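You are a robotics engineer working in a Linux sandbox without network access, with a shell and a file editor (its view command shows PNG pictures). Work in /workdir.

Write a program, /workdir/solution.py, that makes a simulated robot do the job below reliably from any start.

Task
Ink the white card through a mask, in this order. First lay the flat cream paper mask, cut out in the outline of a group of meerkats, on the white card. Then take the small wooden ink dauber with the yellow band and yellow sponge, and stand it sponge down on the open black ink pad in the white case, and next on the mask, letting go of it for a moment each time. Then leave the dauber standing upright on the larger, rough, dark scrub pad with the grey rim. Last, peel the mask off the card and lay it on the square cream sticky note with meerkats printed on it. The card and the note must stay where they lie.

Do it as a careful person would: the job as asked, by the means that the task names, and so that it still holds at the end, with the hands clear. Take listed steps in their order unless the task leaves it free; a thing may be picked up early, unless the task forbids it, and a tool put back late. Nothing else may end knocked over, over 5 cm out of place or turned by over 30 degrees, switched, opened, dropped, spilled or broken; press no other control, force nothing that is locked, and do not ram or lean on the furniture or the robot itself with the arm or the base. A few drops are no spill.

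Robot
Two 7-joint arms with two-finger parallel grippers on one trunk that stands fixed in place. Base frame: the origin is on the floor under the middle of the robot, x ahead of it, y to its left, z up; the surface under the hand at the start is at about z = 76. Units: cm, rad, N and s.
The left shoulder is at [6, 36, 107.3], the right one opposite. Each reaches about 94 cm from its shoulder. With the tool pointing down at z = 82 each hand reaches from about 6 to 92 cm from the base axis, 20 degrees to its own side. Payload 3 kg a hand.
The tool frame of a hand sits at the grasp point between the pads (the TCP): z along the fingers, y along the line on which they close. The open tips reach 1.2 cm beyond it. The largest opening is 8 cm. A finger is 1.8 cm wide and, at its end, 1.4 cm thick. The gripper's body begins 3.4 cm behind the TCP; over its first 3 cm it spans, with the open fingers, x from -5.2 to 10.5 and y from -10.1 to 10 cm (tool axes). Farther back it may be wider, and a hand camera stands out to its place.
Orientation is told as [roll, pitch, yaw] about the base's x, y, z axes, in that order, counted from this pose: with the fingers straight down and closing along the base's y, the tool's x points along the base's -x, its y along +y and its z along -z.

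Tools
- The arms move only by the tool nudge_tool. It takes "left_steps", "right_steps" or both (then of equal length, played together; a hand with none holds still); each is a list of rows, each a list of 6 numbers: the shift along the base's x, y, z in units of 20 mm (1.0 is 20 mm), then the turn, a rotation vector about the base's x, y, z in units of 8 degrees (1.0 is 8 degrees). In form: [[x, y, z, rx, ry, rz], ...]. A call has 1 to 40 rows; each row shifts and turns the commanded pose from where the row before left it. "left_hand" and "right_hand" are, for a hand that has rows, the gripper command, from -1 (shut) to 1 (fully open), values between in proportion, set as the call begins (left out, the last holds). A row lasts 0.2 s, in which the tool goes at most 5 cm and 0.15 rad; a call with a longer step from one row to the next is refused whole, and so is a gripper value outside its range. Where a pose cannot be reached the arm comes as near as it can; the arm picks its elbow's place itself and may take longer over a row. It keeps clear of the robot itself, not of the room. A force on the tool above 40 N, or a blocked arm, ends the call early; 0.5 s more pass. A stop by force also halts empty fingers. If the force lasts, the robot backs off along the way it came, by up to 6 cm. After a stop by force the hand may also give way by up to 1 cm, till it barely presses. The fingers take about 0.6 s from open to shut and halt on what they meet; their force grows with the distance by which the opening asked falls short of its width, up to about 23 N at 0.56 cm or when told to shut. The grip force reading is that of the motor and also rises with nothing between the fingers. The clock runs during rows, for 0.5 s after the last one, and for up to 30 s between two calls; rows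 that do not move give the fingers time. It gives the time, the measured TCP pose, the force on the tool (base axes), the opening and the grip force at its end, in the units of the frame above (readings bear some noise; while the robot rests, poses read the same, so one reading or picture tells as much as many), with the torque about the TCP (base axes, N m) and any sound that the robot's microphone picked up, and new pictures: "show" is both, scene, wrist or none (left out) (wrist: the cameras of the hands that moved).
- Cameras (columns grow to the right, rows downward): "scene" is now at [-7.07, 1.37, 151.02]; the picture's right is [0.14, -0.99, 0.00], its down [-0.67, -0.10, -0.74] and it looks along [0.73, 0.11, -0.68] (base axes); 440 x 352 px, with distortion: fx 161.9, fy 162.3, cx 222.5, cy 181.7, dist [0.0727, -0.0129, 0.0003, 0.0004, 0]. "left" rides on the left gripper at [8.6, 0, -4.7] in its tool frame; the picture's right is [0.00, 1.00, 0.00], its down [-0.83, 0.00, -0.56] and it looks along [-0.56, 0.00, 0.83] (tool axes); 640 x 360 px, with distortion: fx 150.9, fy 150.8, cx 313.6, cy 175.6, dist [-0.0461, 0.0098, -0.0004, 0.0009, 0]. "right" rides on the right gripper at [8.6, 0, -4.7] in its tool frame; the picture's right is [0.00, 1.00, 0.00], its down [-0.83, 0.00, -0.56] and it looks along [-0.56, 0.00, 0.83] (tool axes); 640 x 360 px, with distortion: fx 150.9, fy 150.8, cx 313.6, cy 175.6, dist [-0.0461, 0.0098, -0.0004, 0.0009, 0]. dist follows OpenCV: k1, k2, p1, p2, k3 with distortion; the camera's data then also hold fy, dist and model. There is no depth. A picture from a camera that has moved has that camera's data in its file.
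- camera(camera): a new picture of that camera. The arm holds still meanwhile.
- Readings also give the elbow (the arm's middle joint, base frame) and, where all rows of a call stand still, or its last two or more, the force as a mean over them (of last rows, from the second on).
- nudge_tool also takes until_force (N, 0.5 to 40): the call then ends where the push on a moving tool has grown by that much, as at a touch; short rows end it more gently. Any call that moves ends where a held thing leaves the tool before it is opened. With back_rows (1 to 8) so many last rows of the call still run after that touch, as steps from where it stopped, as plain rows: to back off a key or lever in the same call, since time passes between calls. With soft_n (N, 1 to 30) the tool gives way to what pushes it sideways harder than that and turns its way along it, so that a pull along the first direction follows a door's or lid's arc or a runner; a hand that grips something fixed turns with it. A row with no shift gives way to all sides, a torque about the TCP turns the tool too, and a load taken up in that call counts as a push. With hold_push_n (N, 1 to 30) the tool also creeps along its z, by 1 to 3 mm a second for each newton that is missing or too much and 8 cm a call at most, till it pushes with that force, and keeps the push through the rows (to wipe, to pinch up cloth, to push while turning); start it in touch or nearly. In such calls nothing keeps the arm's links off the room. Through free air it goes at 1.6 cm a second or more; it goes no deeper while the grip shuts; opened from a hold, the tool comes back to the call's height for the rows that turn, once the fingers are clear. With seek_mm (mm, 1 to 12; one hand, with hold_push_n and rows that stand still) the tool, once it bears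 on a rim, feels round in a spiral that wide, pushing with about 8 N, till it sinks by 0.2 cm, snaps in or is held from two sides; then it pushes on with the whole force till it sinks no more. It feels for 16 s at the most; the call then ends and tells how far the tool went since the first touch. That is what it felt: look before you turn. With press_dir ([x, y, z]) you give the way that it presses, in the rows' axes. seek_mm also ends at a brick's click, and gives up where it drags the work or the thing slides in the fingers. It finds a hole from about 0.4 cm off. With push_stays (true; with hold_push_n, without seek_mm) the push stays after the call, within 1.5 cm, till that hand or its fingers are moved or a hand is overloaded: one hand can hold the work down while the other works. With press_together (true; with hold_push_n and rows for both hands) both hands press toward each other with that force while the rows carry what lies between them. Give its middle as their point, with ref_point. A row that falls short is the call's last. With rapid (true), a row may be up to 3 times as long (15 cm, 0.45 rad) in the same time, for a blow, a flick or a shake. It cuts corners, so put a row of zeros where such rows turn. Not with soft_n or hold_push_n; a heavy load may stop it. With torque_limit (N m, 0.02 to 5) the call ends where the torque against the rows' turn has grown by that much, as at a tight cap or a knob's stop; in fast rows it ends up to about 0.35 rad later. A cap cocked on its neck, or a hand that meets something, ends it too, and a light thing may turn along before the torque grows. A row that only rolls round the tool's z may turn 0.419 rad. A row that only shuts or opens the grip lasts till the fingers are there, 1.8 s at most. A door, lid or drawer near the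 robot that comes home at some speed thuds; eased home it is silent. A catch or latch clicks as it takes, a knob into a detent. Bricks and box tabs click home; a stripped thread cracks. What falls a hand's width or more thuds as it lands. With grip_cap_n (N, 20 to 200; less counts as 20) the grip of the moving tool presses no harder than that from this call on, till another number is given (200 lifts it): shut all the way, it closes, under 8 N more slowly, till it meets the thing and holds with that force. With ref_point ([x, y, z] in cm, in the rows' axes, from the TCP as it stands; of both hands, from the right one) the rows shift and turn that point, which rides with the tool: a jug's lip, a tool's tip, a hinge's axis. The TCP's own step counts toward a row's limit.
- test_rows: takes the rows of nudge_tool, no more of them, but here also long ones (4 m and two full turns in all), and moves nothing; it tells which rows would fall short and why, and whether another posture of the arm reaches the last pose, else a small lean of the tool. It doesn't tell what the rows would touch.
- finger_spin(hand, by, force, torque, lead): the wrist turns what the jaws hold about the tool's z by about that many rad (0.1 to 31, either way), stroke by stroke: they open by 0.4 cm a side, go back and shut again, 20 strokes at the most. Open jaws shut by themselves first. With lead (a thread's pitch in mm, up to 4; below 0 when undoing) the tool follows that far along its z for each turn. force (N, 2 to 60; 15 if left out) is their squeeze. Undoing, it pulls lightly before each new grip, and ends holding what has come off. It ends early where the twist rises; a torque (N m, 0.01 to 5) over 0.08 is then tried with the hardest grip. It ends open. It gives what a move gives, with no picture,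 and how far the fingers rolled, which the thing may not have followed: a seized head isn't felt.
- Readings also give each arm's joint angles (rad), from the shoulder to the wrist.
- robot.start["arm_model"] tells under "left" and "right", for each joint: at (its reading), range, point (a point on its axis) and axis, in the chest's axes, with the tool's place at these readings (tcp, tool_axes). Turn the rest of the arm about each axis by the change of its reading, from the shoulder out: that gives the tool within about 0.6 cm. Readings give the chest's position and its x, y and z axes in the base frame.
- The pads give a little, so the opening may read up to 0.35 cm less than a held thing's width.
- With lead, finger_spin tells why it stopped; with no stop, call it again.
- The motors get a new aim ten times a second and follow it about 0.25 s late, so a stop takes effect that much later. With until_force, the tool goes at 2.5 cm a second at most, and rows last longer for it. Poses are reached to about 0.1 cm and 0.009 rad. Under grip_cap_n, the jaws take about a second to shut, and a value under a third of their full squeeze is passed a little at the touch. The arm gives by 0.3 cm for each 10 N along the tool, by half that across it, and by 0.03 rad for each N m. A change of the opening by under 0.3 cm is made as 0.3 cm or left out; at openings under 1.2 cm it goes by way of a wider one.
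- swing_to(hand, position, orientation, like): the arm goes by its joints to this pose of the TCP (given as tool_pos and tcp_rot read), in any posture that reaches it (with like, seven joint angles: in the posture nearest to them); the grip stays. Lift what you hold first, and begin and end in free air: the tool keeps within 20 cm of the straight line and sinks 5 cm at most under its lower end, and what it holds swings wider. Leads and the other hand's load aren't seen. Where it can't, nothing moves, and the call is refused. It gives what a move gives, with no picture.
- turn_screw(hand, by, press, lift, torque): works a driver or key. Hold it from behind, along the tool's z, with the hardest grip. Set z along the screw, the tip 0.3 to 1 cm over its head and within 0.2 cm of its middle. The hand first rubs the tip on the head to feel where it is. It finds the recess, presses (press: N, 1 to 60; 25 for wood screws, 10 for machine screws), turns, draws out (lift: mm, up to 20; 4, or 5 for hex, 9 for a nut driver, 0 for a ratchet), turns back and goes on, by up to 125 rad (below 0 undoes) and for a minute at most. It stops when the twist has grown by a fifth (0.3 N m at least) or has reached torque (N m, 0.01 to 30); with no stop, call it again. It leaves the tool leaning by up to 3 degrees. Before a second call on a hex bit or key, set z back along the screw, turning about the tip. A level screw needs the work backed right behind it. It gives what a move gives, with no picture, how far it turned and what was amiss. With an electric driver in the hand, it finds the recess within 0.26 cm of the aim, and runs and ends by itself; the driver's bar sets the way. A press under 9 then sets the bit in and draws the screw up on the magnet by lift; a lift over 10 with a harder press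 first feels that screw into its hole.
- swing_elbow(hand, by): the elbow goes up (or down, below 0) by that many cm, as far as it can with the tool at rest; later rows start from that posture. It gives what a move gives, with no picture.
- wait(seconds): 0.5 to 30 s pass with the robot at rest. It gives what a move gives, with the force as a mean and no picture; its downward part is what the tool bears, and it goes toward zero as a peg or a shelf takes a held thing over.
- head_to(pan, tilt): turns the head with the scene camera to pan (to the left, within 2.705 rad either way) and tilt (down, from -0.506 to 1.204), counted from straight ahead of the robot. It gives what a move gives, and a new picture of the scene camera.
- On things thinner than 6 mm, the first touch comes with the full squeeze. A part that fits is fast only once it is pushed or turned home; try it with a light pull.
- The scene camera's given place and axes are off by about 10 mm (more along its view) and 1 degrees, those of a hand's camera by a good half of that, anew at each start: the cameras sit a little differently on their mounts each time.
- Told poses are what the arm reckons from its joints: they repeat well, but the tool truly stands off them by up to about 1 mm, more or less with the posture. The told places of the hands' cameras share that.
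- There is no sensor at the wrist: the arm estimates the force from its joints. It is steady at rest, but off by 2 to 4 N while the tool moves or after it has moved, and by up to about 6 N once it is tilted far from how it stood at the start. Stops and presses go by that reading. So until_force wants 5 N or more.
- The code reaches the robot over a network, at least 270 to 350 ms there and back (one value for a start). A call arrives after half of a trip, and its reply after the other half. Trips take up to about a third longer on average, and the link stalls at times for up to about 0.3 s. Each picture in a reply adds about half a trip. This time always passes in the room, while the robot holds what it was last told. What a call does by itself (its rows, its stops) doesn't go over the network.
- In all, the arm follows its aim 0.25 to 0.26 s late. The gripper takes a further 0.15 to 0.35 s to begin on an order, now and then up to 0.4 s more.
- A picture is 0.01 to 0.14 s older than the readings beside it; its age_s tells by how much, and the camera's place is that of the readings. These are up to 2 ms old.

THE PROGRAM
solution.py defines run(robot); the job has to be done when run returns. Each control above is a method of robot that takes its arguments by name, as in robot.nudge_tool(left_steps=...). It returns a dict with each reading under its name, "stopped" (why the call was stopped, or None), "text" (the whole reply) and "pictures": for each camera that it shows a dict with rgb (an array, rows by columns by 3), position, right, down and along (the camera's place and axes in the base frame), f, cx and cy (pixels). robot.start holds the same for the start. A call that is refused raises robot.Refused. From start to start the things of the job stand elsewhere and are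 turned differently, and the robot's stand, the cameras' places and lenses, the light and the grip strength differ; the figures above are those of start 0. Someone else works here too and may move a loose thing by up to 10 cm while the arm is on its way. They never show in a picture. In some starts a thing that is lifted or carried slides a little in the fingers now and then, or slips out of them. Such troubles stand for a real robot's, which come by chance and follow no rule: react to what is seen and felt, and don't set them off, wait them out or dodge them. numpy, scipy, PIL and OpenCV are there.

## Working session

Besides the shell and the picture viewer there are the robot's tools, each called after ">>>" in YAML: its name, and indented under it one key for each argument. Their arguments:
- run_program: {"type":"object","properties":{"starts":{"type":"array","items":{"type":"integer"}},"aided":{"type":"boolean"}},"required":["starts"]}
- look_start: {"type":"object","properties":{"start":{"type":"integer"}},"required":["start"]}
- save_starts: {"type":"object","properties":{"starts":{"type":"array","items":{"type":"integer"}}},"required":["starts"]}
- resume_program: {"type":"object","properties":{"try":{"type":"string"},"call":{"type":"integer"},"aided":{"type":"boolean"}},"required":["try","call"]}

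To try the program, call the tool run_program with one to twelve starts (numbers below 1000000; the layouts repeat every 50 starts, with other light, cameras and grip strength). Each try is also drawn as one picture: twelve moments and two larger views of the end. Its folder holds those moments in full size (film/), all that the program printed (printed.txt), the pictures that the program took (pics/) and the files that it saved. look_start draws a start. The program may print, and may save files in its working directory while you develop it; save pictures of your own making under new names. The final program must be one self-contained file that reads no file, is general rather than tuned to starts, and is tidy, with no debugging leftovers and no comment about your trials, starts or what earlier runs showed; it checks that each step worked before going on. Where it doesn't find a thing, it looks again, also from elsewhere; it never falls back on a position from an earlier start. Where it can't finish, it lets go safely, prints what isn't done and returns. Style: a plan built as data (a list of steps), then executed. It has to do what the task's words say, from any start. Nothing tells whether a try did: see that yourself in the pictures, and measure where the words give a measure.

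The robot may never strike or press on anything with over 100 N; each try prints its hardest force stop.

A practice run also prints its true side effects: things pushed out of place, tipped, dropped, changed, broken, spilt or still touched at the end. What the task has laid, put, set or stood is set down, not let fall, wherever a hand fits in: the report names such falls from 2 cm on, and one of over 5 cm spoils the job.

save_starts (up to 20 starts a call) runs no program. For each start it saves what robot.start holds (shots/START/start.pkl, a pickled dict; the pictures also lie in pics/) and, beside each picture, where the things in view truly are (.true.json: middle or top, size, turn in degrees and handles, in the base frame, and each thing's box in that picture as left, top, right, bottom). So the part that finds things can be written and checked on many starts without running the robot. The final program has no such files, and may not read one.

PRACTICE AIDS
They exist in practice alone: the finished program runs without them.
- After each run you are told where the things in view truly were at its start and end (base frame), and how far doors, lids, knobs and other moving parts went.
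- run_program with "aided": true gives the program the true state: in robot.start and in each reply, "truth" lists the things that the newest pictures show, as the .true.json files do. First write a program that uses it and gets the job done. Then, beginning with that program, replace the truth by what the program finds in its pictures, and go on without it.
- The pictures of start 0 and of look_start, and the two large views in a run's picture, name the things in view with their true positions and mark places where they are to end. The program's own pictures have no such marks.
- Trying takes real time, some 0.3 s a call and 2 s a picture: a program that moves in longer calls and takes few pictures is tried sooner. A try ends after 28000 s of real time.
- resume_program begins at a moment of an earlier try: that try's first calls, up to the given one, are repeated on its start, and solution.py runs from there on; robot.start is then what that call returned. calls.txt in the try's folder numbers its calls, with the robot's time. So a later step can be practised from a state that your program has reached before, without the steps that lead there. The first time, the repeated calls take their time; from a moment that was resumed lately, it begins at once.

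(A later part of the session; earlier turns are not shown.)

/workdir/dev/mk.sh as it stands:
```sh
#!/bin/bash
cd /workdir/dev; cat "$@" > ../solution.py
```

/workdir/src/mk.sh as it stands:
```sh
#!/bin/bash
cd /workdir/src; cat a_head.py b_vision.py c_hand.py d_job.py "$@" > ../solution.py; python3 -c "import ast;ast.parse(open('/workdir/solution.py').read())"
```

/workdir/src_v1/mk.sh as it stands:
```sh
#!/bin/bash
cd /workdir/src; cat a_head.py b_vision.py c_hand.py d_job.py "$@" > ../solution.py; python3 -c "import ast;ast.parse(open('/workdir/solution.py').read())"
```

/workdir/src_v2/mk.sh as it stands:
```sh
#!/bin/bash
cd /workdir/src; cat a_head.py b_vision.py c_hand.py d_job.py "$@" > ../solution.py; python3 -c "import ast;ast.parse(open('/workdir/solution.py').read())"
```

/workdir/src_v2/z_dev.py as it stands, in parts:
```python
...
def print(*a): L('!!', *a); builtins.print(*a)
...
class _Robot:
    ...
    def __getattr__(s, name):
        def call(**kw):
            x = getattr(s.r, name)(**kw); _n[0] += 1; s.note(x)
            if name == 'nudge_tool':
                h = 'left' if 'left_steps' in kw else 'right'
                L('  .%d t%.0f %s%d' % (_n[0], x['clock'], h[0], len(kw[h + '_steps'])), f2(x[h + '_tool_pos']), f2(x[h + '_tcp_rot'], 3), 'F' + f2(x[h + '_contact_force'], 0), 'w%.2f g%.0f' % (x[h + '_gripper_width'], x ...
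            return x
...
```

>>> run_program:
  starts: [14,33,17,2]
  aided: true

```text
start 14: the program ran to its end; ended at 398 s after 193 calls; force stops 0; side effects: none; picture: runs/042_start14/film.png
truly, at the start (base frame, cm): flat meerkat mask middle [41.4, 5.0, 76.0], its own corners [[40.0, 8.4, 76.0], [40.0, 1.6, 76.0], [43.9, 3.8, 76.0], [44.1, 4.9, 76.0]], 100% lying open; white stamped card middle [55.9, 10.6, 76.3], its own corners [[50.8, 16.9, 76.3], [50.8, 4.2, 76.3], [61.0, 4.2, 76.3], [61.0, 16.9, 76.3]], 100% lying open; yellow ink dauber middle [23.6, -10.3, 78.5], turned 51.0 degrees; black ink pad middle [69.3, -11.2, 77.7], turned -84.0 degrees; stamp scrub pad middle [50.9, 36.5, 76.7], turned 31.0 degrees; stamped sticky note middle [53.8, -4.3, 76.5], its own corners [[50.0, -0.5, 76.3], [50.0, -8.1, 76.3], [57.6, -8.0, 76.8], [57.5, -0.4, 76.8]], 100% lying open; meerkat stamp middle [69.1, 14.4, 78.3], turned -87.0 degrees; large acrylic block middle [69.8, 13.9, 77.1], turned -86.0 degrees; blue cap middle [71.0, 48.0, 77.6], turned -90.0 degrees; blue ink cube middle [71.0, 48.0, 76.8], turned -90.0 degrees; grid paper pad middle [61.7, 2.9, 76.1], turned -90.0 degrees; small acrylic block middle [87.0, 25.0, 76.8], turned -95.0 degrees; red cap middle [69.0, 55.0, 77.6], turned -90.0 degrees; ink pad lid middle [69.3, -11.2, 76.7], turned -84.0 degrees; red ink cube middle [69.0, 55.0, 76.8], turned -90.0 degrees; long acrylic block middle [88.0, 11.0, 76.8], turned -87.0 degrees
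truly, at the end (base frame, cm): flat meerkat mask middle [54.6, -4.4, 76.6], its own corners [[52.8, -1.3, 76.3], [54.0, -7.9, 76.3], [55.9, -5.2, 77.6], [55.8, -4.2, 77.5]], 100% lying open; white stamped card middle [56.3, 10.5, 76.3], its own corners [[51.4, 16.9, 76.3], [51.2, 4.2, 76.3], [61.3, 4.0, 76.3], [61.5, 16.7, 76.3]], 100% lying open; yellow ink dauber middle [51.1, 36.6, 79.9], turned 50.0 degrees; black ink pad middle [69.3, -11.1, 77.7], turned -84.0 degrees; stamp scrub pad middle [50.9, 36.5, 76.7], turned 31.0 degrees; stamped sticky note middle [53.8, -4.3, 76.3], its own corners [[50.0, -0.5, 76.3], [50.1, -8.1, 76.3], [57.6, -8.1, 76.3], [57.6, -0.5, 76.3]], 100% lying open; cream card middle [51.5, -41.0, 76.0], its own corners [[47.5, -36.0, 76.0], [48.1, -46.4, 76.0], [55.5, -46.0, 76.0], [54.9, -35.6, 76.0]], 100% lying open; blue card middle [51.0, -55.0, 76.0], its own corners [[47.7, -49.5, 76.0], [46.9, -60.0, 76.0], [54.3, -60.5, 76.0], [55.1, -50.0, 76.0]], 100% lying open; lid of the red ink pad middle [64.7, -40.0, 77.7], turned to -0.0 degrees (shut 0.0, open 170.0); red ink pad middle [65.0, -40.0, 76.7], turned -90.0 degrees; lid of the blue ink pad middle [64.7, -55.0, 77.7], turned to -0.0 degrees (shut 0.0, open 170.0); blue ink pad middle [65.0, -55.0, 76.7], turned -90.0 degrees; blue cap middle [71.0, 48.0, 77.6], turned -90.0 degrees; blue ink cube middle [71.0, 48.0, 76.8], turned -90.0 degrees; red cap middle [69.0, 55.0, 77.6], turned -90.0 degrees; red ink cube middle [69.0, 55.0, 76.8], turned -90.0 degrees
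truly, parts that move: lid of the red ink pad turns from 0 (shut) to 170 (open) degrees: -0 at the start, -0 to -0 on the way, -0 at the end; lid of the blue ink pad turns from 0 (shut) to 170 (open) degrees: -0 at the start, -0 to -0 on the way, -0 at the end

start 33: the program ran to its end; ended at 461 s after 223 calls; force stops 0; side effects: none; picture: runs/042_start33/film.png
truly, at the start (base frame, cm): flat meerkat mask middle [46.4, -15.0, 76.0], its own corners [[45.0, -11.6, 76.0], [45.0, -18.4, 76.0], [48.9, -16.2, 76.0], [49.1, -15.1, 76.0]], 100% lying open; white stamped card middle [60.9, -9.4, 76.3], its own corners [[55.8, -3.1, 76.3], [55.8, -15.8, 76.3], [66.0, -15.8, 76.3], [66.0, -3.1, 76.3]], 100% lying open; yellow ink dauber middle [41.0, -13.4, 78.5], turned -47.0 degrees; black ink pad middle [74.3, -31.2, 77.7], turned -84.0 degrees; stamp scrub pad middle [29.9, 23.4, 76.7], turned -11.0 degrees; stamped sticky note middle [58.8, -24.3, 76.5], its own corners [[55.0, -20.5, 76.3], [55.0, -28.1, 76.3], [62.6, -28.0, 76.8], [62.5, -20.4, 76.8]], 100% lying open; blue cap middle [76.0, 28.0, 77.6], turned -90.0 degrees; blue ink cube middle [76.0, 28.0, 76.8], turned -90.0 degrees; meerkat stamp middle [74.1, -5.6, 78.3], turned -87.0 degrees; large acrylic block middle [74.8, -6.1, 77.1], turned -86.0 degrees; red cap middle [74.0, 35.0, 77.6], turned -90.0 degrees; red ink cube middle [74.0, 35.0, 76.8], turned -90.0 degrees; small acrylic block middle [92.0, 5.0, 76.8], turned -95.0 degrees; grid paper pad middle [66.7, -17.1, 76.1], turned -90.0 degrees; ink pad lid middle [74.3, -31.2, 76.7], turned -84.0 degrees; lever of the embossing press middle [94.8, 32.0, 80.3], turned to -16.0 degrees (shut -16.0, open 0.0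)
truly, at the end (base frame, cm): flat meerkat mask middle [58.4, -24.3, 76.4], its own corners [[56.9, -20.9, 76.3], [57.2, -27.7, 76.3], [60.5, -25.3, 77.2], [60.4, -24.2, 77.2]], 100% lying open; white stamped card middle [61.2, -9.4, 76.3], its own corners [[56.1, -3.2, 76.3], [56.3, -15.9, 76.3], [66.4, -15.7, 76.3], [66.2, -3.0, 76.3]], 100% lying open; yellow ink dauber middle [29.9, 23.6, 79.9], turned -162.0 degrees; black ink pad middle [74.3, -31.2, 77.7], turned -84.0 degrees; stamp scrub pad middle [29.9, 23.4, 76.7], turned -11.0 degrees; stamped sticky note middle [58.8, -24.3, 76.3], its own corners [[55.0, -20.5, 76.3], [55.1, -28.1, 76.3], [62.6, -28.0, 76.3], [62.6, -20.4, 76.3]], 100% lying open; disc magnet middle [56.3, 48.6, 77.4], turned -90.0 degrees; disc magnet middle [59.0, 48.6, 77.4], turned -90.0 degrees; cream card middle [56.5, -61.0, 76.0], its own corners [[52.5, -56.0, 76.0], [53.1, -66.4, 76.0], [60.5, -66.0, 76.0], [59.9, -55.6, 76.0]], 100% lying open; stamping press middle [65.5, 55.0, 77.3], turned -90.0 degrees; red cap middle [74.0, 35.0, 77.6], turned -90.0 degrees; red ink cube middle [74.0, 35.0, 76.8], turned -90.0 degrees; balloon stamp middle [76.1, 55.0, 87.3], turned -90.0 degrees; grid paper pad middle [66.7, -17.1, 76.1], turned -90.0 degrees; ink pad lid middle [74.3, -31.2, 76.7], turned -84.0 degrees; lid of the stamping press middle [76.9, 55.0, 87.6], turned to 112.0 degrees (shut 0.0, open 112.0)
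truly, parts that move: lever of the embossing press turns from -16 (shut) to 0 (open) degrees: -16 at the start, -16 to -16 on the way, -16 at the end; lid of the stamping press turns from 0 (shut) to 112 (open) degrees: 112 at the start, 112 to 112 on the way, 112 at the end; lid of the red ink pad turns from 0 (shut) to 170 (open) degrees: -0 at the start, -0 to -0 on the way, -0 at the end
stand the dauber on the ink pad: the dauber slipped out of the fingers

start 17: the program ran to its end; ended at 359 s after 213 calls; force stops 0; side effects: none; picture: runs/042_start17/film.png
truly, at the start (base frame, cm): flat meerkat mask middle [41.4, 5.0, 76.0], its own corners [[40.0, 8.4, 76.0], [40.0, 1.6, 76.0], [43.9, 3.8, 76.0], [44.1, 4.9, 76.0]], 100% lying open; white stamped card middle [55.9, 10.6, 76.3], its own corners [[50.8, 16.9, 76.3], [50.8, 4.2, 76.3], [61.0, 4.2, 76.3], [61.0, 16.9, 76.3]], 100% lying open; yellow ink dauber middle [29.0, -28.8, 78.5], turned 145.0 degrees; black ink pad middle [69.3, -11.2, 77.7], turned -84.0 degrees; stamp scrub pad middle [33.2, 36.9, 76.7], turned -49.0 degrees; stamped sticky note middle [53.8, -4.3, 76.5], its own corners [[50.0, -0.5, 76.3], [50.0, -8.1, 76.3], [57.6, -8.0, 76.8], [57.5, -0.4, 76.8]], 100% lying open; lid of the red ink pad middle [64.7, -40.0, 77.7], turned to -0.0 degrees (shut 0.0, open 170.0); red ink pad middle [65.0, -40.0, 76.7], turned -90.0 degrees; meerkat stamp middle [69.1, 14.4, 78.3], turned -87.0 degrees; cream card middle [51.5, -41.0, 76.0], its own corners [[47.5, -36.0, 76.0], [48.1, -46.4, 76.0], [55.5, -46.0, 76.0], [54.9, -35.6, 76.0]], 100% lying open; large acrylic block middle [69.8, 13.9, 77.1], turned -86.0 degrees; grid paper pad middle [61.7, 2.9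, 76.1], turned -90.0 degrees; ink pad lid middle [69.3, -11.2, 76.7], turned -84.0 degrees; wooden sun stamp middle [82.5, -37.0, 77.2], turned -86.0 degrees; lid of the blue ink pad middle [64.7, -55.0, 77.7], turned to -0.0 degrees (shut 0.0, open 170.0); blue ink pad middle [65.0, -55.0, 76.7], turned -90.0 degrees
truly, at the end (base frame, cm): flat meerkat mask middle [43.8, 4.9, 76.2], its own corners [[42.7, 8.3, 76.0], [42.5, 1.6, 76.0], [44.6, 3.7, 77.3], [44.7, 4.8, 77.2]], 100% lying open; white stamped card middle [55.9, 10.6, 76.3], its own corners [[50.8, 16.9, 76.3], [50.8, 4.2, 76.3], [61.0, 4.2, 76.3], [61.0, 16.9, 76.3]], 100% lying open; yellow ink dauber middle [29.0, -28.8, 78.5], turned 145.0 degrees; black ink pad middle [69.3, -11.2, 77.7], turned -84.0 degrees; stamp scrub pad middle [33.2, 36.9, 76.7], turned -49.0 degrees; stamped sticky note middle [53.8, -4.3, 76.5], its own corners [[50.0, -0.5, 76.3], [50.0, -8.1, 76.3], [57.6, -8.0, 76.8], [57.5, -0.4, 76.8]], 100% lying open; cream card middle [51.5, -41.0, 76.0], its own corners [[47.5, -36.0, 76.0], [48.1, -46.4, 76.0], [55.5, -46.0, 76.0], [54.9, -35.6, 76.0]], 100% lying open; blue card middle [51.0, -55.0, 76.0], its own corners [[47.7, -49.5, 76.0], [46.9, -60.0, 76.0], [54.3, -60.5, 76.0], [55.1, -50.0, 76.0]], 100% lying open; lid of the red ink pad middle [64.7, -40.0, 77.7], turned to -0.0 degrees (shut 0.0, open 170.0); red ink pad middle [65.0, -40.0, 76.7], turned -90.0 degrees; lid of the blue ink pad middle [64.7, -55.0, 77.7], turned to -0.0 degrees (shut 0.0, open 170.0); blue ink pad middle [65.0, -55.0, 76.7], turned -90.0 degrees; blue cap middle [71.0, 48.0, 77.6], turned -90.0 degrees; blue ink cube middle [71.0, 48.0, 76.8], turned -90.0 degrees; red cap middle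 [69.0, 55.0, 77.6], turned -90.0 degrees; disc magnet middle [51.3, 68.6, 77.4], turned -90.0 degrees
truly, parts that move: lid of the red ink pad turns from 0 (shut) to 170 (open) degrees: -0 at the start, -0 to -0 on the way, -0 at the end; lid of the blue ink pad turns from 0 (shut) to 170 (open) degrees: -0 at the start, -0 to -0 on the way, -0 at the end
lay the mask on the card: the right hand does not reach [55.6  9.2 81.6]
lay the mask on the card: the right hand does not reach [55.6  9.  81.6]
lay the mask on the card: the right hand does not reach [55.6  9.  81.6]
lay the mask on the card: the right hand does not reach [55.6  9.  81.6]
Not done: lay the mask on the card; stand the dauber on the ink pad; stand the dauber on the mask; leave the dauber on the scrub pad; lay the mask on the sticky note

start 2: the program ran to its end; ended at 474 s after 235 calls; force stops 3, the hardest at 40 N; side effects: none; picture: runs/042_start2/film.png
truly, at the start (base frame, cm): flat meerkat mask middle [56.4, -5.0, 76.0], its own corners [[55.0, -1.6, 76.0], [55.0, -8.4, 76.0], [58.9, -6.2, 76.0], [59.1, -5.1, 76.0]], 100% lying open; white stamped card middle [70.9, 0.6, 76.3], its own corners [[65.8, 6.9, 76.3], [65.8, -5.8, 76.3], [76.0, -5.8, 76.3], [76.0, 6.9, 76.3]], 100% lying open; yellow ink dauber middle [59.1, -16.9, 78.5], turned -63.0 degrees; black ink pad middle [84.3, -21.2, 77.7], turned -84.0 degrees; stamp scrub pad middle [44.5, 29.2, 76.7], turned 24.0 degrees; stamped sticky note middle [68.8, -14.3, 76.5], its own corners [[65.0, -10.5, 76.3], [65.0, -18.1, 76.3], [72.6, -18.0, 76.8], [72.5, -10.4, 76.8]], 100% lying open; cream card middle [66.5, -51.0, 76.0], its own corners [[62.5, -46.0, 76.0], [63.1, -56.4, 76.0], [70.5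, -56.0, 76.0], [69.9, -45.6, 76.0]], 100% lying open; meerkat stamp middle [84.1, 4.4, 78.3], turned -87.0 degrees; blue cap middle [86.0, 38.0, 77.6], turned -90.0 degrees; large acrylic block middle [84.8, 3.9, 77.1], turned -86.0 degrees; blue ink cube middle [86.0, 38.0, 76.8], turned -90.0 degrees; lid of the red ink pad middle [79.7, -50.0, 77.7], turned to -0.0 degrees (shut 0.0, open 170.0); red cap middle [84.0, 45.0, 77.6], turned -90.0 degrees; red ink pad middle [80.0, -50.0, 76.7], turned -90.0 degrees; red ink cube middle [84.0, 45.0, 76.8], turned -90.0 degrees; ink pad lid middle [84.3, -21.2, 76.7], turned -84.0 degrees
truly, at the end (base frame, cm): flat meerkat mask middle [68.5, -14.5, 76.4], its own corners [[67.0, -11.1, 76.3], [67.3, -17.9, 76.3], [70.4, -15.6, 77.1], [70.2, -14.5, 77.0]], 100% lying open; white stamped card middle [71.0, 0.5, 76.3], its own corners [[66.0, 6.9, 76.3], [65.9, -5.8, 76.3], [76.1, -5.9, 76.3], [76.1, 6.8, 76.3]], 100% lying open; yellow ink dauber middle [44.5, 29.2, 79.9], turned -65.0 degrees; black ink pad middle [84.3, -21.2, 77.7], turned -84.0 degrees; stamp scrub pad middle [44.5, 29.2, 76.7], turned 24.0 degrees; stamped sticky note middle [68.8, -14.3, 76.3], its own corners [[65.0, -10.5, 76.3], [65.1, -18.1, 76.3], [72.6, -18.1, 76.3], [72.6, -10.5, 76.3]], 100% lying open; cream card middle [66.5, -51.0, 76.0], its own corners [[62.5, -46.0, 76.0], [63.1, -56.4, 76.0], [70.5, -56.0, 76.0], [69.9, -45.6, 76.0]], 100% lying open; disc magnet middle [66.3, 58.6, 77.4], turned -90.0 degrees; disc magnet middle [69.0, 58.6, 77.4], turned -90.0 degrees; blue card middle [66.0, -65.0, 76.0], its own corners [[62.7, -59.5, 76.0], [61.9, -70.0, 76.0], [69.3, -70.5, 76.0], [70.1, -60.0, 76.0]], 100% lying open
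truly, parts that move: lid of the red ink pad turns from 0 (shut) to 170 (open) degrees: -0 at the start, -0 to -0 on the way, -0 at the end
lay the mask on the card: the right hand was stopped in row 2 (right hand): the force on the tool passed its limit at 40 N (the readings are from after the stop); the commanded pose is now the measured one
lay the mask on the card: the right hand was stopped in row 2 (right hand): the force on the tool passed its limit at 40 N (the readings are from after the stop); the commanded pose is now the measured one
lay the mask on the card: the right hand was stopped in row 3 (right hand): the force on the tool passed its limit at 40 N (the readings are from after the stop); the commanded pose is now the measured one
```

```bash
cd /workdir; echo "## 17"; grep -n -m1 -B7 -A3 '^!!' runs/042_start17/log.txt | cut -c1-150; echo "## 2"; grep -n -m1 -B14 '^!!' runs/042_start2/log.txt | cut -c1-150; grep -E 'passed its limit' runs/042_start2/log.txt | grep '^  \.' | cut -c1-120;  echo "## 14"; tail -22 runs/042_start14/log.txt | cut -c1-180 | grep -v '^#.*sticky'
```

```text
## 17
89-#69 spot white card [55.79,10.91,76.33] -1.0 s0.67 T[55.9,10.6,76.3][
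90-  .70 t131 r3 [50.47,9.56,86.18] [-0.002,-0.002,1.559] F[-2,1,1] w0.08 g24  
91-  .71 t132 r2 [51.02,9.42,86.01] [-0.002,0.000,1.550] F[-1,0,0] w0.08 g24  
92-  .72 t133 r2 [51.50,9.31,85.85] [-0.002,-0.002,1.550] F[-0,0,0] w0.08 g24  
93-  .73 t134 r2 [51.73,9.21,85.73] [-0.002,-0.002,1.550] F[-0,0,-0] w0.08 g24  
94-  .74 t135 r2 [52.35,9.06,85.42] [-0.002,-0.012,1.550] F[0,-0,-0] w0.08 g24  
95-  .75 t136 r2 [52.84,8.97,85.29] [-0.002,-0.009,1.550] F[-1,1,0] w0.08 g24  
96:!! lay the mask on the card: the right hand does not reach [55.6  9.2 81.6]
97-  .76 t138 r5 [41.85,4.65,84.23] [-0.009,-0.002,1.574] F[1,2,-1] w0.08 g24  
98-  .77 t139 r2 [41.86,4.60,81.24] [0.007,0.002,1.574] F[0,0,-1] w0.08 g24  
99-  .78 t140 r4 [41.87,4.65,79.81] [0.007,0.002,1.574] F[-0,-1,-0] w0.08 g24  
## 2
68-  .52 t101 r1 [57.06,-5.46,79.98] [0.005,0.002,1.580] F[-0,-0,1] w4.68 g0  
69-#52 hover [56.28,-4.96,76.00] -0.2 s0.97 reach 2.10 T[56.3,-5.0,76.0][55.0,-1.6,76.0,55.0,-8.4,76.0,58.4,-6.2,76.2,58.4,-5.1,76.2]76.3
70-  .53 t103 r2 [58.26,-5.55,78.46] [-0.002,0.000,1.562] F[-1,-1,2] w1.38 g0  
71-  .54 t105 r4 [58.26,-5.55,78.47] [-0.002,0.000,1.562] F[-1,-1,2] w1.38 g0  
72-  .55 t106 r4 [58.34,-5.41,77.46] [-0.002,0.000,1.570] F[-2,-1,1] w1.38 g0  
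73-  .56 t108 r2 [58.26,-5.44,77.45] [-0.002,0.000,1.570] F[-2,-1,1] w1.38 g0  
74-  .57 t110 r4 [58.27,-5.45,77.45] [-0.002,0.000,1.562] F[-2,-1,1] w0.96 g0  
75-  .58 t112 r4 [58.26,-5.44,77.45] [-0.002,0.000,1.562] F[-1,-1,1] w0.52 g0  
76-  .59 t114 r4 [58.26,-5.45,77.45] [-0.002,0.000,1.562] F[-2,-1,1] w0.00 g35  
77-  .60 t120 r26 [54.65,-5.49,83.69] [-0.002,0.000,1.562] F[-1,-1,-0] w0.00 g36  
78-  .61 t121 r1 [54.65,-5.46,83.65] [-0.002,0.000,1.562] F[-1,-1,0] w0.00 g36  
79-#61 took [54.65,-5.46,83.65] w0.00 T[53.5,-4.9,81.1][52.6,-1.4,80.5,51.9,-8.1,80.4,54.6,-6.3,82.5,54.6,-5.2,82.5]82.5
80-  .62 t123 r2 [54.64,-5.50,84.24] [-0.002,0.000,1.562] F[0,-0,-0] w0.00 g35  
81-  .63 t124 r8 [55.53,-4.99,84.36] [-0.005,-0.004,1.560] F[20,10,2] w0.00 g35 STOP stopped in row 2 (right hand): the force on the tool passed its l
82:!! lay the mask on the card: the right hand was stopped in row 2 (right hand): the force on the tool passed its limit at 40 N (the readings are fro
  .63 t124 r8 [55.53,-4.99,84.36] [-0.005,-0.004,1.560] F[20,10,2] w0.00 g35 STOP stopped in row 2 (right hand): the for
  .64 t126 r2 [56.13,-5.43,84.30] [0.004,0.000,1.567] F[2,-1,-0] w0.00 g36 STOP stopped in row 2 (right hand): the force
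  .65 t127 r3 [57.00,-5.22,83.82] [-0.019,-0.003,1.569] F[2,-0,-0] w0.00 g36 STOP stopped in row 3 (right hand): the for
## 14
  .177 t367 r2 [56.85,-1.21,86.28] [0.003,0.000,1.571] F[0,1,1] w0.10 g29  
  .178 t368 r1 [56.84,-1.22,86.25] [0.002,0.000,1.573] F[-0,1,1] w0.10 g29  
  .179 t370 r3 [53.35,-4.72,84.28] [-0.003,-0.003,1.623] F[0,2,-0] w0.10 g30  
  .180 t372 r2 [53.37,-4.80,81.60] [-0.002,-0.002,1.621] F[0,0,2] w0.10 g29  
  .181 t373 r4 [53.34,-4.74,80.09] [-0.002,-0.002,1.621] F[1,-0,1] w0.10 g29  
  .182 t377 r12 [54.70,-4.63,77.94] [-0.002,-0.002,1.621] F[-2,-1,1] w0.10 g30  
  .183 t378 r4 [54.70,-4.65,77.96] [-0.004,0.004,1.622] F[-2,-0,0] w0.41 g0  
  .184 t380 r4 [54.70,-4.65,77.96] [-0.002,0.004,1.622] F[-2,-0,0] w0.99 g0  
  .185 t382 r4 [54.70,-4.65,77.96] [-0.002,0.004,1.622] F[-2,-0,0] w3.00 g0  
  .186 t385 r8 [57.08,-4.61,77.85] [-0.019,0.000,1.621] F[-1,2,1] w3.00 g0  
  .187 t386 r10 [57.08,-4.62,77.72] [-0.019,0.000,1.621] F[-0,1,2] w3.00 g1 STOP stopped in row 3 (right hand): the force on the tool changed by as much as was asked; the commanded
  .188 t388 r5 [57.09,-4.59,84.26] [-0.019,0.000,1.621] F[-1,1,0] w3.00 g0  
  .189 t390 r2 [53.81,-1.23,87.78] [-0.004,0.004,1.573] F[0,2,1] w3.00 g0  
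  .190 t391 r1 [53.80,-1.20,87.77] [-0.002,0.002,1.574] F[0,2,1] w3.00 g0  
  .191 t393 r2 [56.87,-1.23,86.29] [0.007,-0.005,1.567] F[0,2,1] w3.00 g0  
  .192 t394 r1 [56.85,-1.25,86.29] [0.002,-0.005,1.567] F[0,2,1] w3.00 g0  
    T[54.6,-4.4,76.6][52.8,-1.3,76.3,54.0,-7.9,76.3,55.9,-5.2,77.6,55.8,-4.2,77.5]77.6 T[56.3,10.5,76.3][51.4,16.9,76.3,51.2,4.2,7 T[51.1,36.6,79.9] tilt 0 blot 0.26
  .193 t398 r13 [42.02,-38.06,99.93] [0.005,0.002,0.002] F[1,1,1] w3.00 g0  
```

```bash
cd /workdir; sed -i "s|'w%.2f g%.0f' % (x\[h + '_gripper_width'\], x\[h + '_gripper_force'\]),|'w%.2f g%.0f' % (x[h + '_gripper_width'], x[h + '_gripper_force']), 'q' + f2(x[h + '_joint angles'], 1), 'e' + f2(x[h + '_elbow'], 0),|" src/z_dev.py; cd src; printf '\nPLAN = [replace(s, attempts=1) for s in PLAN[:2]]\n' > /tmp/p.py; ./mk.sh z_dev.py /tmp/p.py; grep -c joint ../solution.py
```

```text
1
```

>>> run_program:
  starts: [17,2]
  aided: true

```text
start 17: the program ran to its end; ended at 139 s after 66 calls; force stops 0; side effects: none; picture: runs/043_start17/film.png
truly, at the start (base frame, cm): flat meerkat mask middle [41.4, 5.0, 76.0], its own corners [[40.0, 8.4, 76.0], [40.0, 1.6, 76.0], [43.9, 3.8, 76.0], [44.1, 4.9, 76.0]], 100% lying open; white stamped card middle [55.9, 10.6, 76.3], its own corners [[50.8, 16.9, 76.3], [50.8, 4.2, 76.3], [61.0, 4.2, 76.3], [61.0, 16.9, 76.3]], 100% lying open; yellow ink dauber middle [29.0, -28.8, 78.5], turned 145.0 degrees; black ink pad middle [69.3, -11.2, 77.7], turned -84.0 degrees; stamp scrub pad middle [33.2, 36.9, 76.7], turned -49.0 degrees; stamped sticky note middle [53.8, -4.3, 76.5], its own corners [[50.0, -0.5, 76.3], [50.0, -8.1, 76.3], [57.6, -8.0, 76.8], [57.5, -0.4, 76.8]], 100% lying open; lid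 of the red ink pad middle [64.7, -40.0, 77.7], turned to -0.0 degrees (shut 0.0, open 170.0); red ink pad middle [65.0, -40.0, 76.7], turned -90.0 degrees; meerkat stamp middle [69.1, 14.4, 78.3], turned -87.0 degrees; cream card middle [51.5, -41.0, 76.0], its own corners [[47.5, -36.0, 76.0], [48.1, -46.4, 76.0], [55.5, -46.0, 76.0], [54.9, -35.6, 76.0]], 100% lying open; large acrylic block middle [69.8, 13.9, 77.1], turned -86.0 degrees; grid paper pad middle [61.7, 2.9, 76.1], turned -90.0 degrees; ink pad lid middle [69.3, -11.2, 76.7], turned -84.0 degrees; wooden sun stamp middle [82.5, -37.0, 77.2], turned -86.0 degrees; lid of the blue ink pad middle [64.7, -55.0, 77.7], turned to -0.0 degrees (shut 0.0, open 170.0); blue ink pad middle [65.0, -55.0, 76.7], turned -90.0 degrees
truly, at the end (base frame, cm): flat meerkat mask middle [55.3, 9.3, 76.4], its own corners [[54.0, 12.8, 76.4], [53.9, 6.0, 76.4], [57.2, 8.1, 76.9], [57.2, 9.2, 77.0]], 100% lying open; white stamped card middle [56.2, 10.6, 76.3], its own corners [[51.2, 17.0, 76.3], [51.1, 4.3, 76.3], [61.3, 4.2, 76.3], [61.3, 16.9, 76.3]], 100% lying open; yellow ink dauber middle [29.0, -28.8, 78.5], turned 145.0 degrees; black ink pad middle [69.3, -11.2, 77.7], turned -84.0 degrees; stamp scrub pad middle [33.2, 36.9, 76.7], turned -49.0 degrees; stamped sticky note middle [53.8, -4.3, 76.5], its own corners [[50.0, -0.5, 76.3], [50.0, -8.1, 76.3], [57.6, -8.0, 76.8], [57.5, -0.4, 76.8]], 100% lying open; cream card middle [51.5, -41.0, 76.0], its own corners [[47.5, -36.0, 76.0], [48.1, -46.4, 76.0], [55.5, -46.0, 76.0], [54.9, -35.6, 76.0]], 100% lying open; blue card middle [51.0, -55.0, 76.0], its own corners [[47.7, -49.5, 76.0], [46.9, -60.0, 76.0], [54.3, -60.5, 76.0], [55.1, -50.0, 76.0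]], 100% lying open; lid of the red ink pad middle [64.7, -40.0, 77.7], turned to -0.0 degrees (shut 0.0, open 170.0); red ink pad middle [65.0, -40.0, 76.7], turned -90.0 degrees; lid of the blue ink pad middle [64.7, -55.0, 77.7], turned to -0.0 degrees (shut 0.0, open 170.0); blue ink pad middle [65.0, -55.0, 76.7], turned -90.0 degrees; blue cap middle [71.0, 48.0, 77.6], turned -90.0 degrees; blue ink cube middle [71.0, 48.0, 76.8], turned -90.0 degrees; red cap middle [69.0, 55.0, 77.6], turned -90.0 degrees; disc magnet middle [51.3, 68.6, 77.4], turned -90.0 degrees
truly, parts that move: lid of the red ink pad turns from 0 (shut) to 170 (open) degrees: -0 at the start, -0 to -0 on the way, -0 at the end; lid of the blue ink pad turns from 0 (shut) to 170 (open) degrees: -0 at the start, -0 to -0 on the way, -0 at the end

start 2: the program ran to its end; ended at 150 s after 74 calls; force stops 0; side effects: none; picture: runs/043_start2/film.png
truly, at the start (base frame, cm): flat meerkat mask middle [56.4, -5.0, 76.0], its own corners [[55.0, -1.6, 76.0], [55.0, -8.4, 76.0], [58.9, -6.2, 76.0], [59.1, -5.1, 76.0]], 100% lying open; white stamped card middle [70.9, 0.6, 76.3], its own corners [[65.8, 6.9, 76.3], [65.8, -5.8, 76.3], [76.0, -5.8, 76.3], [76.0, 6.9, 76.3]], 100% lying open; yellow ink dauber middle [59.1, -16.9, 78.5], turned -63.0 degrees; black ink pad middle [84.3, -21.2, 77.7], turned -84.0 degrees; stamp scrub pad middle [44.5, 29.2, 76.7], turned 24.0 degrees; stamped sticky note middle [68.8, -14.3, 76.5], its own corners [[65.0, -10.5, 76.3], [65.0, -18.1, 76.3], [72.6, -18.0, 76.8], [72.5, -10.4, 76.8]], 100% lying open; cream card middle [66.5, -51.0, 76.0], its own corners [[62.5, -46.0, 76.0], [63.1, -56.4, 76.0], [70.5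, -56.0, 76.0], [69.9, -45.6, 76.0]], 100% lying open; meerkat stamp middle [84.1, 4.4, 78.3], turned -87.0 degrees; blue cap middle [86.0, 38.0, 77.6], turned -90.0 degrees; large acrylic block middle [84.8, 3.9, 77.1], turned -86.0 degrees; blue ink cube middle [86.0, 38.0, 76.8], turned -90.0 degrees; lid of the red ink pad middle [79.7, -50.0, 77.7], turned to -0.0 degrees (shut 0.0, open 170.0); red cap middle [84.0, 45.0, 77.6], turned -90.0 degrees; red ink pad middle [80.0, -50.0, 76.7], turned -90.0 degrees; red ink cube middle [84.0, 45.0, 76.8], turned -90.0 degrees; ink pad lid middle [84.3, -21.2, 76.7], turned -84.0 degrees
truly, at the end (base frame, cm): flat meerkat mask middle [70.5, -0.7, 76.4], its own corners [[69.3, 2.8, 76.4], [69.0, -4.0, 76.4], [72.1, -2.0, 76.8], [72.2, -0.9, 76.9]], 100% lying open; white stamped card middle [71.1, 0.6, 76.3], its own corners [[66.0, 6.9, 76.3], [66.1, -5.8, 76.3], [76.3, -5.7, 76.3], [76.2, 7.0, 76.3]], 100% lying open; yellow ink dauber middle [50.0, -21.9, 78.5], turned -63.0 degrees; black ink pad middle [84.3, -21.2, 77.7], turned -84.0 degrees; stamp scrub pad middle [44.5, 29.2, 76.7], turned 24.0 degrees; stamped sticky note middle [68.8, -14.3, 76.5], its own corners [[65.0, -10.5, 76.3], [65.0, -18.1, 76.3], [72.6, -18.0, 76.8], [72.5, -10.4, 76.8]], 100% lying open; cream card middle [66.5, -51.0, 76.0], its own corners [[62.5, -46.0, 76.0], [63.1, -56.4, 76.0], [70.5, -56.0, 76.0], [69.9, -45.6, 76.0]], 100% lying open; disc magnet middle [66.3, 58.6, 77.4], turned -90.0 degrees; disc magnet middle [69.0, 58.6, 77.4], turned -90.0 degrees; blue card middle [66.0, -65.0, 76.0], its own corners [[62.7, -59.5, 76.0], [61.9, -70.0, 76.0], [69.3, -70.5, 76.0], [70.1, -60.0, 76.0]], 100% lying open
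truly, parts that move: lid of the red ink pad turns from 0 (shut) to 170 (open) degrees: -0 at the start, -0 to -0 on the way, -0 at the end
```

```bash
cd /workdir; for s in 17 2; do echo "## $s"; grep '^  \.' runs/043_start$s/log.txt | awk '{print $1,$3,$4,$9,$10}' | awk '{k=$4; if(k!=p) print; p=k}' | sed 's/\.[0-9][0-9]\([],]\)/\1/g' | awk 'NR%2==1' ; done; cat > dev/j.py <<'E'

def run(robot):
    for h in ('left','right'): print(h, robot.start[h+'_tool_pos'], robot.start[h+'_joint angles'], robot.start[h+'_elbow'])
    print(robot.start['text'][:600])
E
cd src; ./mk.sh ../dev/j.py
```

```text
## 17
.1 l6 [41,37,100] q[0.1,-0.5,-0.1,2.8,-0.1,0.9,-0.0] e[-2,37,139]
.9 r9 [62,-16,100] q[0.2,0.2,0.2,2.0,-0.0,1.0,0.4] e[20,-32,136]
.11 r7 [38,-21,99] q[0.2,-0.5,0.2,2.8,0.1,0.9,0.3] e[-3,-37,139]
.15 r13 [61,-15,100] q[0.3,0.2,0.0,2.0,-0.0,1.0,0.3] e[20,-31,136]
.19 r13 [39,-25,84] q[0.6,-0.0,-0.3,2.9,-0.0,0.3,-1.2] e[13,-34,139]
.22 r2 [33,-27,87] q[0.9,-0.4,-0.9,3.0,-0.7,0.5,-0.8] e[6,-46,138]
.24 r8 [61,-4,91] q[1.2,0.6,-0.7,1.8,0.5,0.9,-1.4] e[20,-17,130]
.27 r1 [62,-16,90] q[1.1,0.5,-0.8,2.0,0.5,0.8,-1.5] e[20,-21,133]
.30 r2 [55,13,87] q[1.3,0.8,-0.6,1.5,0.5,1.0,-1.1] e[18,-11,124]
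.33 r1 [41,8,87] q[1.6,0.5,-0.7,2.1,0.5,0.7,-1.0] e[10,-16,133]
.35 r3 [42,4,80] q[1.5,0.6,-0.6,2.2,0.6,0.5,-1.2] e[12,-13,130]
.42 r2 [42,4,79] q[1.5,0.6,-0.6,2.2,0.6,0.5,-1.2] e[13,-14,130]
.46 r4 [43,4,77] q[1.4,0.6,-0.5,2.1,0.7,0.5,-1.2] e[14,-12,128]
.53 r2 [39,4,84] q[1.6,0.4,-0.7,2.3,0.5,0.6,-1.1] e[11,-17,133]
.56 r3 [55,8,84] q[1.3,0.8,-0.6,1.7,0.6,0.8,-1.1] e[19,-12,125]
.58 r4 [55,9,80] q[1.2,0.9,-0.6,1.7,0.6,0.8,-1.2] e[19,-11,123]
.63 r5 [57,8,84] q[1.2,0.8,-0.6,1.6,0.6,0.9,-1.2] e[19,-11,124]
.66 r14 [41,-38,99] q[0.8,-0.8,-0.9,2.7,-0.7,1.1,0.5] e[-1,-53,134]
## 2
.1 l8 [42,38,100] q[0.0,-0.5,-0.1,2.8,-0.0,0.9,-0.0] e[-1,37,139]
.9 r9 [62,-16,99] q[0.1,0.2,0.3,2.0,-0.1,1.0,0.4] e[20,-33,136]
.11 r13 [56,-1,87] q[0.1,0.5,0.5,2.0,-0.3,0.7,-0.8] e[27,-29,132]
.15 r13 [58,-16,84] q[-0.1,0.4,0.4,2.2,-0.3,0.6,-1.0] e[26,-34,133]
.17 r3 [49,-19,87] q[-0.1,0.1,0.5,2.5,-0.1,0.5,-1.1] e[18,-34,137]
.21 r2 [59,-16,83] q[-0.1,0.5,0.4,2.2,-0.3,0.6,-1.0] e[27,-34,132]
.26 r3 [59,-16,84] q[-0.1,0.5,0.4,2.2,-0.3,0.6,-1.0] e[27,-34,132]
.28 r2 [50,-21,81] q[-0.2,0.3,0.4,2.5,-0.3,0.4,-1.0] e[23,-35,135]
.33 r3 [50,-21,83] q[-0.2,0.3,0.4,2.5,-0.3,0.4,-1.1] e[22,-35,136]
.36 r2 [49,-22,87] q[-0.2,0.1,0.5,2.5,-0.1,0.5,-1.2] e[18,-35,138]
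.39 r4 [71,3,87] q[0.3,0.9,0.4,1.2,-0.4,1.1,-0.9] e[34,-24,120]
.43 r2 [57,-5,84] q[0.1,0.5,0.4,2.0,-0.4,0.6,-0.8] e[28,-30,131]
.47 r3 [57,-5,77] q[0.1,0.7,0.4,2.0,-0.4,0.6,-0.7] e[31,-29,127]
.49 r10 [56,-5,77] q[0.2,0.7,0.4,2.0,-0.4,0.5,-0.7] e[31,-29,128]
.51 r2 [57,-5,79] q[0.1,0.6,0.4,2.0,-0.4,0.6,-0.8] e[30,-30,129]
.55 r4 [58,-5,77] q[0.2,0.7,0.4,2.0,-0.4,0.6,-0.8] e[31,-29,127]
.59 r26 [54,-5,83] q[0.1,0.5,0.5,2.1,-0.4,0.6,-0.8] e[27,-30,132]
.64 r3 [70,-1,84] q[0.2,0.9,0.4,1.4,-0.4,0.9,-0.8] e[34,-27,121]
.66 r4 [70,-1,80] q[0.2,1.0,0.4,1.3,-0.4,0.9,-0.8] e[35,-26,119]
.71 r5 [72,-1,84] q[0.2,0.9,0.4,1.3,-0.4,1.0,-0.9] e[35,-26,120]
.74 r13 [41,-37,100] q[-0.2,-0.5,0.2,2.7,0.1,0.9,-0.1] e[-1,-33,139]
```

>>> resume_program:
  try: "042_start17"
  call: 73
  aided: true

```text
start 17: the program ran to its end; ended at 134 s after 0 calls; force stops 0; side effects: mask is still touched; picture: runs/044_start17/film.png
truly, at the start (base frame, cm): flat meerkat mask middle [41.4, 5.0, 76.0], its own corners [[40.0, 8.4, 76.0], [40.0, 1.6, 76.0], [43.9, 3.8, 76.0], [44.1, 4.9, 76.0]], 100% lying open; white stamped card middle [55.9, 10.6, 76.3], its own corners [[50.8, 16.9, 76.3], [50.8, 4.2, 76.3], [61.0, 4.2, 76.3], [61.0, 16.9, 76.3]], 100% lying open; yellow ink dauber middle [29.0, -28.8, 78.5], turned 145.0 degrees; black ink pad middle [69.3, -11.2, 77.7], turned -84.0 degrees; stamp scrub pad middle [33.2, 36.9, 76.7], turned -49.0 degrees; stamped sticky note middle [53.8, -4.3, 76.5], its own corners [[50.0, -0.5, 76.3], [50.0, -8.1, 76.3], [57.6, -8.0, 76.8], [57.5, -0.4, 76.8]], 100% lying open; lid of the red ink pad middle [64.7, -40.0, 77.7], turned to -0.0 degrees (shut 0.0, open 170.0); red ink pad middle [65.0, -40.0, 76.7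], turned -90.0 degrees; meerkat stamp middle [69.1, 14.4, 78.3], turned -87.0 degrees; cream card middle [51.5, -41.0, 76.0], its own corners [[47.5, -36.0, 76.0], [48.1, -46.4, 76.0], [55.5, -46.0, 76.0], [54.9, -35.6, 76.0]], 100% lying open; large acrylic block middle [69.8, 13.9, 77.1], turned -86.0 degrees; grid paper pad middle [61.7, 2.9, 76.1], turned -90.0 degrees; ink pad lid middle [69.3, -11.2, 76.7], turned -84.0 degrees; wooden sun stamp middle [82.5, -37.0, 77.2], turned -86.0 degrees; lid of the blue ink pad middle [64.7, -55.0, 77.7], turned to -0.0 degrees (shut 0.0, open 170.0); blue ink pad middle [65.0, -55.0, 76.7], turned -90.0 degrees
truly, at the end (base frame, cm): flat meerkat mask middle [50.8, 9.6, 82.8], its own corners [[49.9, 13.0, 82.0], [49.7, 6.3, 81.9], [51.8, 8.3, 84.6], [51.8, 9.4, 84.6]], 97% lying open; white stamped card middle [55.9, 10.6, 76.3], its own corners [[50.8, 16.9, 76.3], [50.8, 4.2, 76.3], [61.0, 4.2, 76.3], [61.0, 16.9, 76.3]], 100% lying open; yellow ink dauber middle [29.0, -28.8, 78.5], turned 145.0 degrees; black ink pad middle [69.3, -11.2, 77.7], turned -84.0 degrees; stamp scrub pad middle [33.2, 36.9, 76.7], turned -49.0 degrees; stamped sticky note middle [53.8, -4.3, 76.5], its own corners [[50.0, -0.5, 76.3], [50.0, -8.1, 76.3], [57.6, -8.0, 76.8], [57.5, -0.4, 76.8]], 100% lying open; grid paper pad middle [61.7, 2.9, 76.1], turned -90.0 degrees; meerkat stamp middle [69.1, 14.4, 78.3], turned -87.0 degrees; large acrylic block middle [69.8, 13.9, 77.1], turned -86.0 degrees; ink pad lid middle [69.3, -11.2, 76.7], turned -84.0 degrees; long acrylic block middle [88.0, 11.0, 76.8], turned -87.0 degrees; blue cap middle [71.0, 48.0, 77.6], turned -90.0 degrees; grass cling stamp middle [87.6, -1.0, 76.2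], turned -84.0 degrees; blue ink cube middle [71.0, 48.0, 76.8], turned -90.0 degrees; red cap middle [69.0, 55.0, 77.6], turned -90.0 degrees; disc magnet middle [51.3, 68.6, 77.4], turned -90.0 degrees
truly, parts that move: lid of the red ink pad turns from 0 (shut) to 170 (open) degrees: -0 at the start, -0 to -0 on the way, -0 at the end; lid of the blue ink pad turns from 0 (shut) to 170 (open) degrees: -0 at the start, -0 to -0 on the way, -0 at the end
left [42.04, 37.97, 100.02] [0.056, -0.489, -0.113, 2.754, -0.07, 0.874, 0.0] [-1.49, 37.42, 139.11]
right [51.74, 9.23, 85.74] [2.859, -1.581, -1.581, 1.751, -1.585, 1.56, -0.082] [38.61, -36.91, 106.9]
clock: 133.8
left_tool_pos: [42.04, 37.97, 100.02]
left_tcp_rot: [0.0, 0.0, 0.0]
left_contact_force: [1.1, -0.5, 0.7]
left_moment: [0.03, 0.1, 0.04]
left_gripper_width: 7.99
left_gripper_force: 0.1
left_joint angles: [0.056, -0.489, -0.113, 2.754, -0.07, 0.874, 0.0]
left_elbow: [-1.49, 37.42, 139.11]
right_tool_pos: [51.74, 9.23, 85.74]
right_tcp_rot: [-0.002, -0.002, 1.55]
right_contact_force: [-0.2, 0.0, -0.2]
right_moment: [0.01, -0.06, 0.04]
right_gripper_width: 0.08
right_gripper_force: 24.1
right_joint angles: [2.859, -1.581, -1.581, 1.751, -1.585, 1.56, -0.082]
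right_elbow: [38.61, -36.
```

>>> resume_program:
  try: "042_start2"
  call: 63
  aided: true

```text
start 2: the program ran to its end; ended at 125 s after 0 calls; force stops 1, the hardest at 40 N; side effects: mask is still touched; picture: runs/045_start2/film.png
truly, at the start (base frame, cm): flat meerkat mask middle [56.4, -5.0, 76.0], its own corners [[55.0, -1.6, 76.0], [55.0, -8.4, 76.0], [58.9, -6.2, 76.0], [59.1, -5.1, 76.0]], 100% lying open; white stamped card middle [70.9, 0.6, 76.3], its own corners [[65.8, 6.9, 76.3], [65.8, -5.8, 76.3], [76.0, -5.8, 76.3], [76.0, 6.9, 76.3]], 100% lying open; yellow ink dauber middle [59.1, -16.9, 78.5], turned -63.0 degrees; black ink pad middle [84.3, -21.2, 77.7], turned -84.0 degrees; stamp scrub pad middle [44.5, 29.2, 76.7], turned 24.0 degrees; stamped sticky note middle [68.8, -14.3, 76.5], its own corners [[65.0, -10.5, 76.3], [65.0, -18.1, 76.3], [72.6, -18.0, 76.8], [72.5, -10.4, 76.8]], 100% lying open; cream card middle [66.5, -51.0, 76.0], its own corners [[62.5, -46.0, 76.0], [63.1, -56.4, 76.0], [70.5, -56.0, 76.0], [69.9, -45.6, 76.0]], 100% lying open; meerkat stamp middle [84.1, 4.4, 78.3], turned -87.0 degrees; blue cap middle [86.0, 38.0, 77.6], turned -90.0 degrees; large acrylic block middle [84.8, 3.9, 77.1], turned -86.0 degrees; blue ink cube middle [86.0, 38.0, 76.8], turned -90.0 degrees; lid of the red ink pad middle [79.7, -50.0, 77.7], turned to -0.0 degrees (shut 0.0, open 170.0); red cap middle [84.0, 45.0, 77.6], turned -90.0 degrees; red ink pad middle [80.0, -50.0, 76.7], turned -90.0 degrees; red ink cube middle [84.0, 45.0, 76.8], turned -90.0 degrees; ink pad lid middle [84.3, -21.2, 76.7], turned -84.0 degrees
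truly, at the end (base frame, cm): flat meerkat mask middle [54.0, -4.7, 81.8], its own corners [[53.2, -1.2, 81.3], [52.5, -7.9, 81.2], [55.2, -6.0, 83.2], [55.2, -5.0, 83.2]], 100% lying open; white stamped card middle [70.9, 0.6, 76.3], its own corners [[65.8, 6.9, 76.3], [65.8, -5.8, 76.3], [76.0, -5.8, 76.3], [76.0, 6.9, 76.3]], 100% lying open; yellow ink dauber middle [50.0, -21.9, 78.5], turned -63.0 degrees; black ink pad middle [84.3, -21.2, 77.7], turned -84.0 degrees; stamp scrub pad middle [44.5, 29.2, 76.7], turned 24.0 degrees; stamped sticky note middle [68.8, -14.3, 76.5], its own corners [[65.0, -10.5, 76.3], [65.0, -18.1, 76.3], [72.6, -18.0, 76.8], [72.5, -10.4, 76.8]], 100% lying open; grid paper pad middle [76.7, -7.1, 76.1], turned -90.0 degrees; meerkat stamp middle [84.1, 4.4, 78.3], turned -87.0 degrees; large acrylic block middle [84.8, 3.9, 77.1], turned -86.0 degrees; ink pad lid middle [84.3, -21.2, 76.7], turned -84.0 degrees; disc magnet middle [66.3, 58.6, 77.4], turned -90.0 degrees; disc magnet middle [69.0, 58.6, 77.4], turned -90.0 degrees
truly, parts that move: lid of the red ink pad turns from 0 (shut) to 170 (open) degrees: -0 at the start, -0 to -0 on the way, -0 at the end
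left [42.02, 37.98, 99.99] [0.009, -0.485, -0.066, 2.754, -0.04, 0.874, -0.024] [-1.5, 36.61, 139.1]
right [55.53, -5.0, 84.36] [0.115, 0.496, 0.44, 2.087, -0.354, 0.623, -0.761] [27.11, -30.0, 131.48]
clock: 123.9
left_tool_pos: [42.02, 37.98, 99.99]
left_tcp_rot: [0.0, 0.002, 0.0]
left_contact_force: [-2.9, -0.8, -0.1]
left_moment: [0.1, -0.32, 0.0]
left_gripper_width: 8.0
left_gripper_force: 0.1
left_joint angles: [0.009, -0.485, -0.066, 2.754, -0.04, 0.874, -0.024]
left_elbow: [-1.5, 36.61, 139.1]
right_tool_pos: [55.53, -5.0, 84.36]
right_tcp_rot: [-0.005, -0.003, 1.56]
right_contact_force: [20.3, 10.3, 2.4]
right_moment: [-1.01, 1.82, 0.1]
right_gripper_width: 0.0
right_gripper_force: 35.5
right_joint angles: [0.115, 0.496, 0.44, 2.087, -0.354, 0.623, -0.761]
right_elbow: [27.11, -30.0
```

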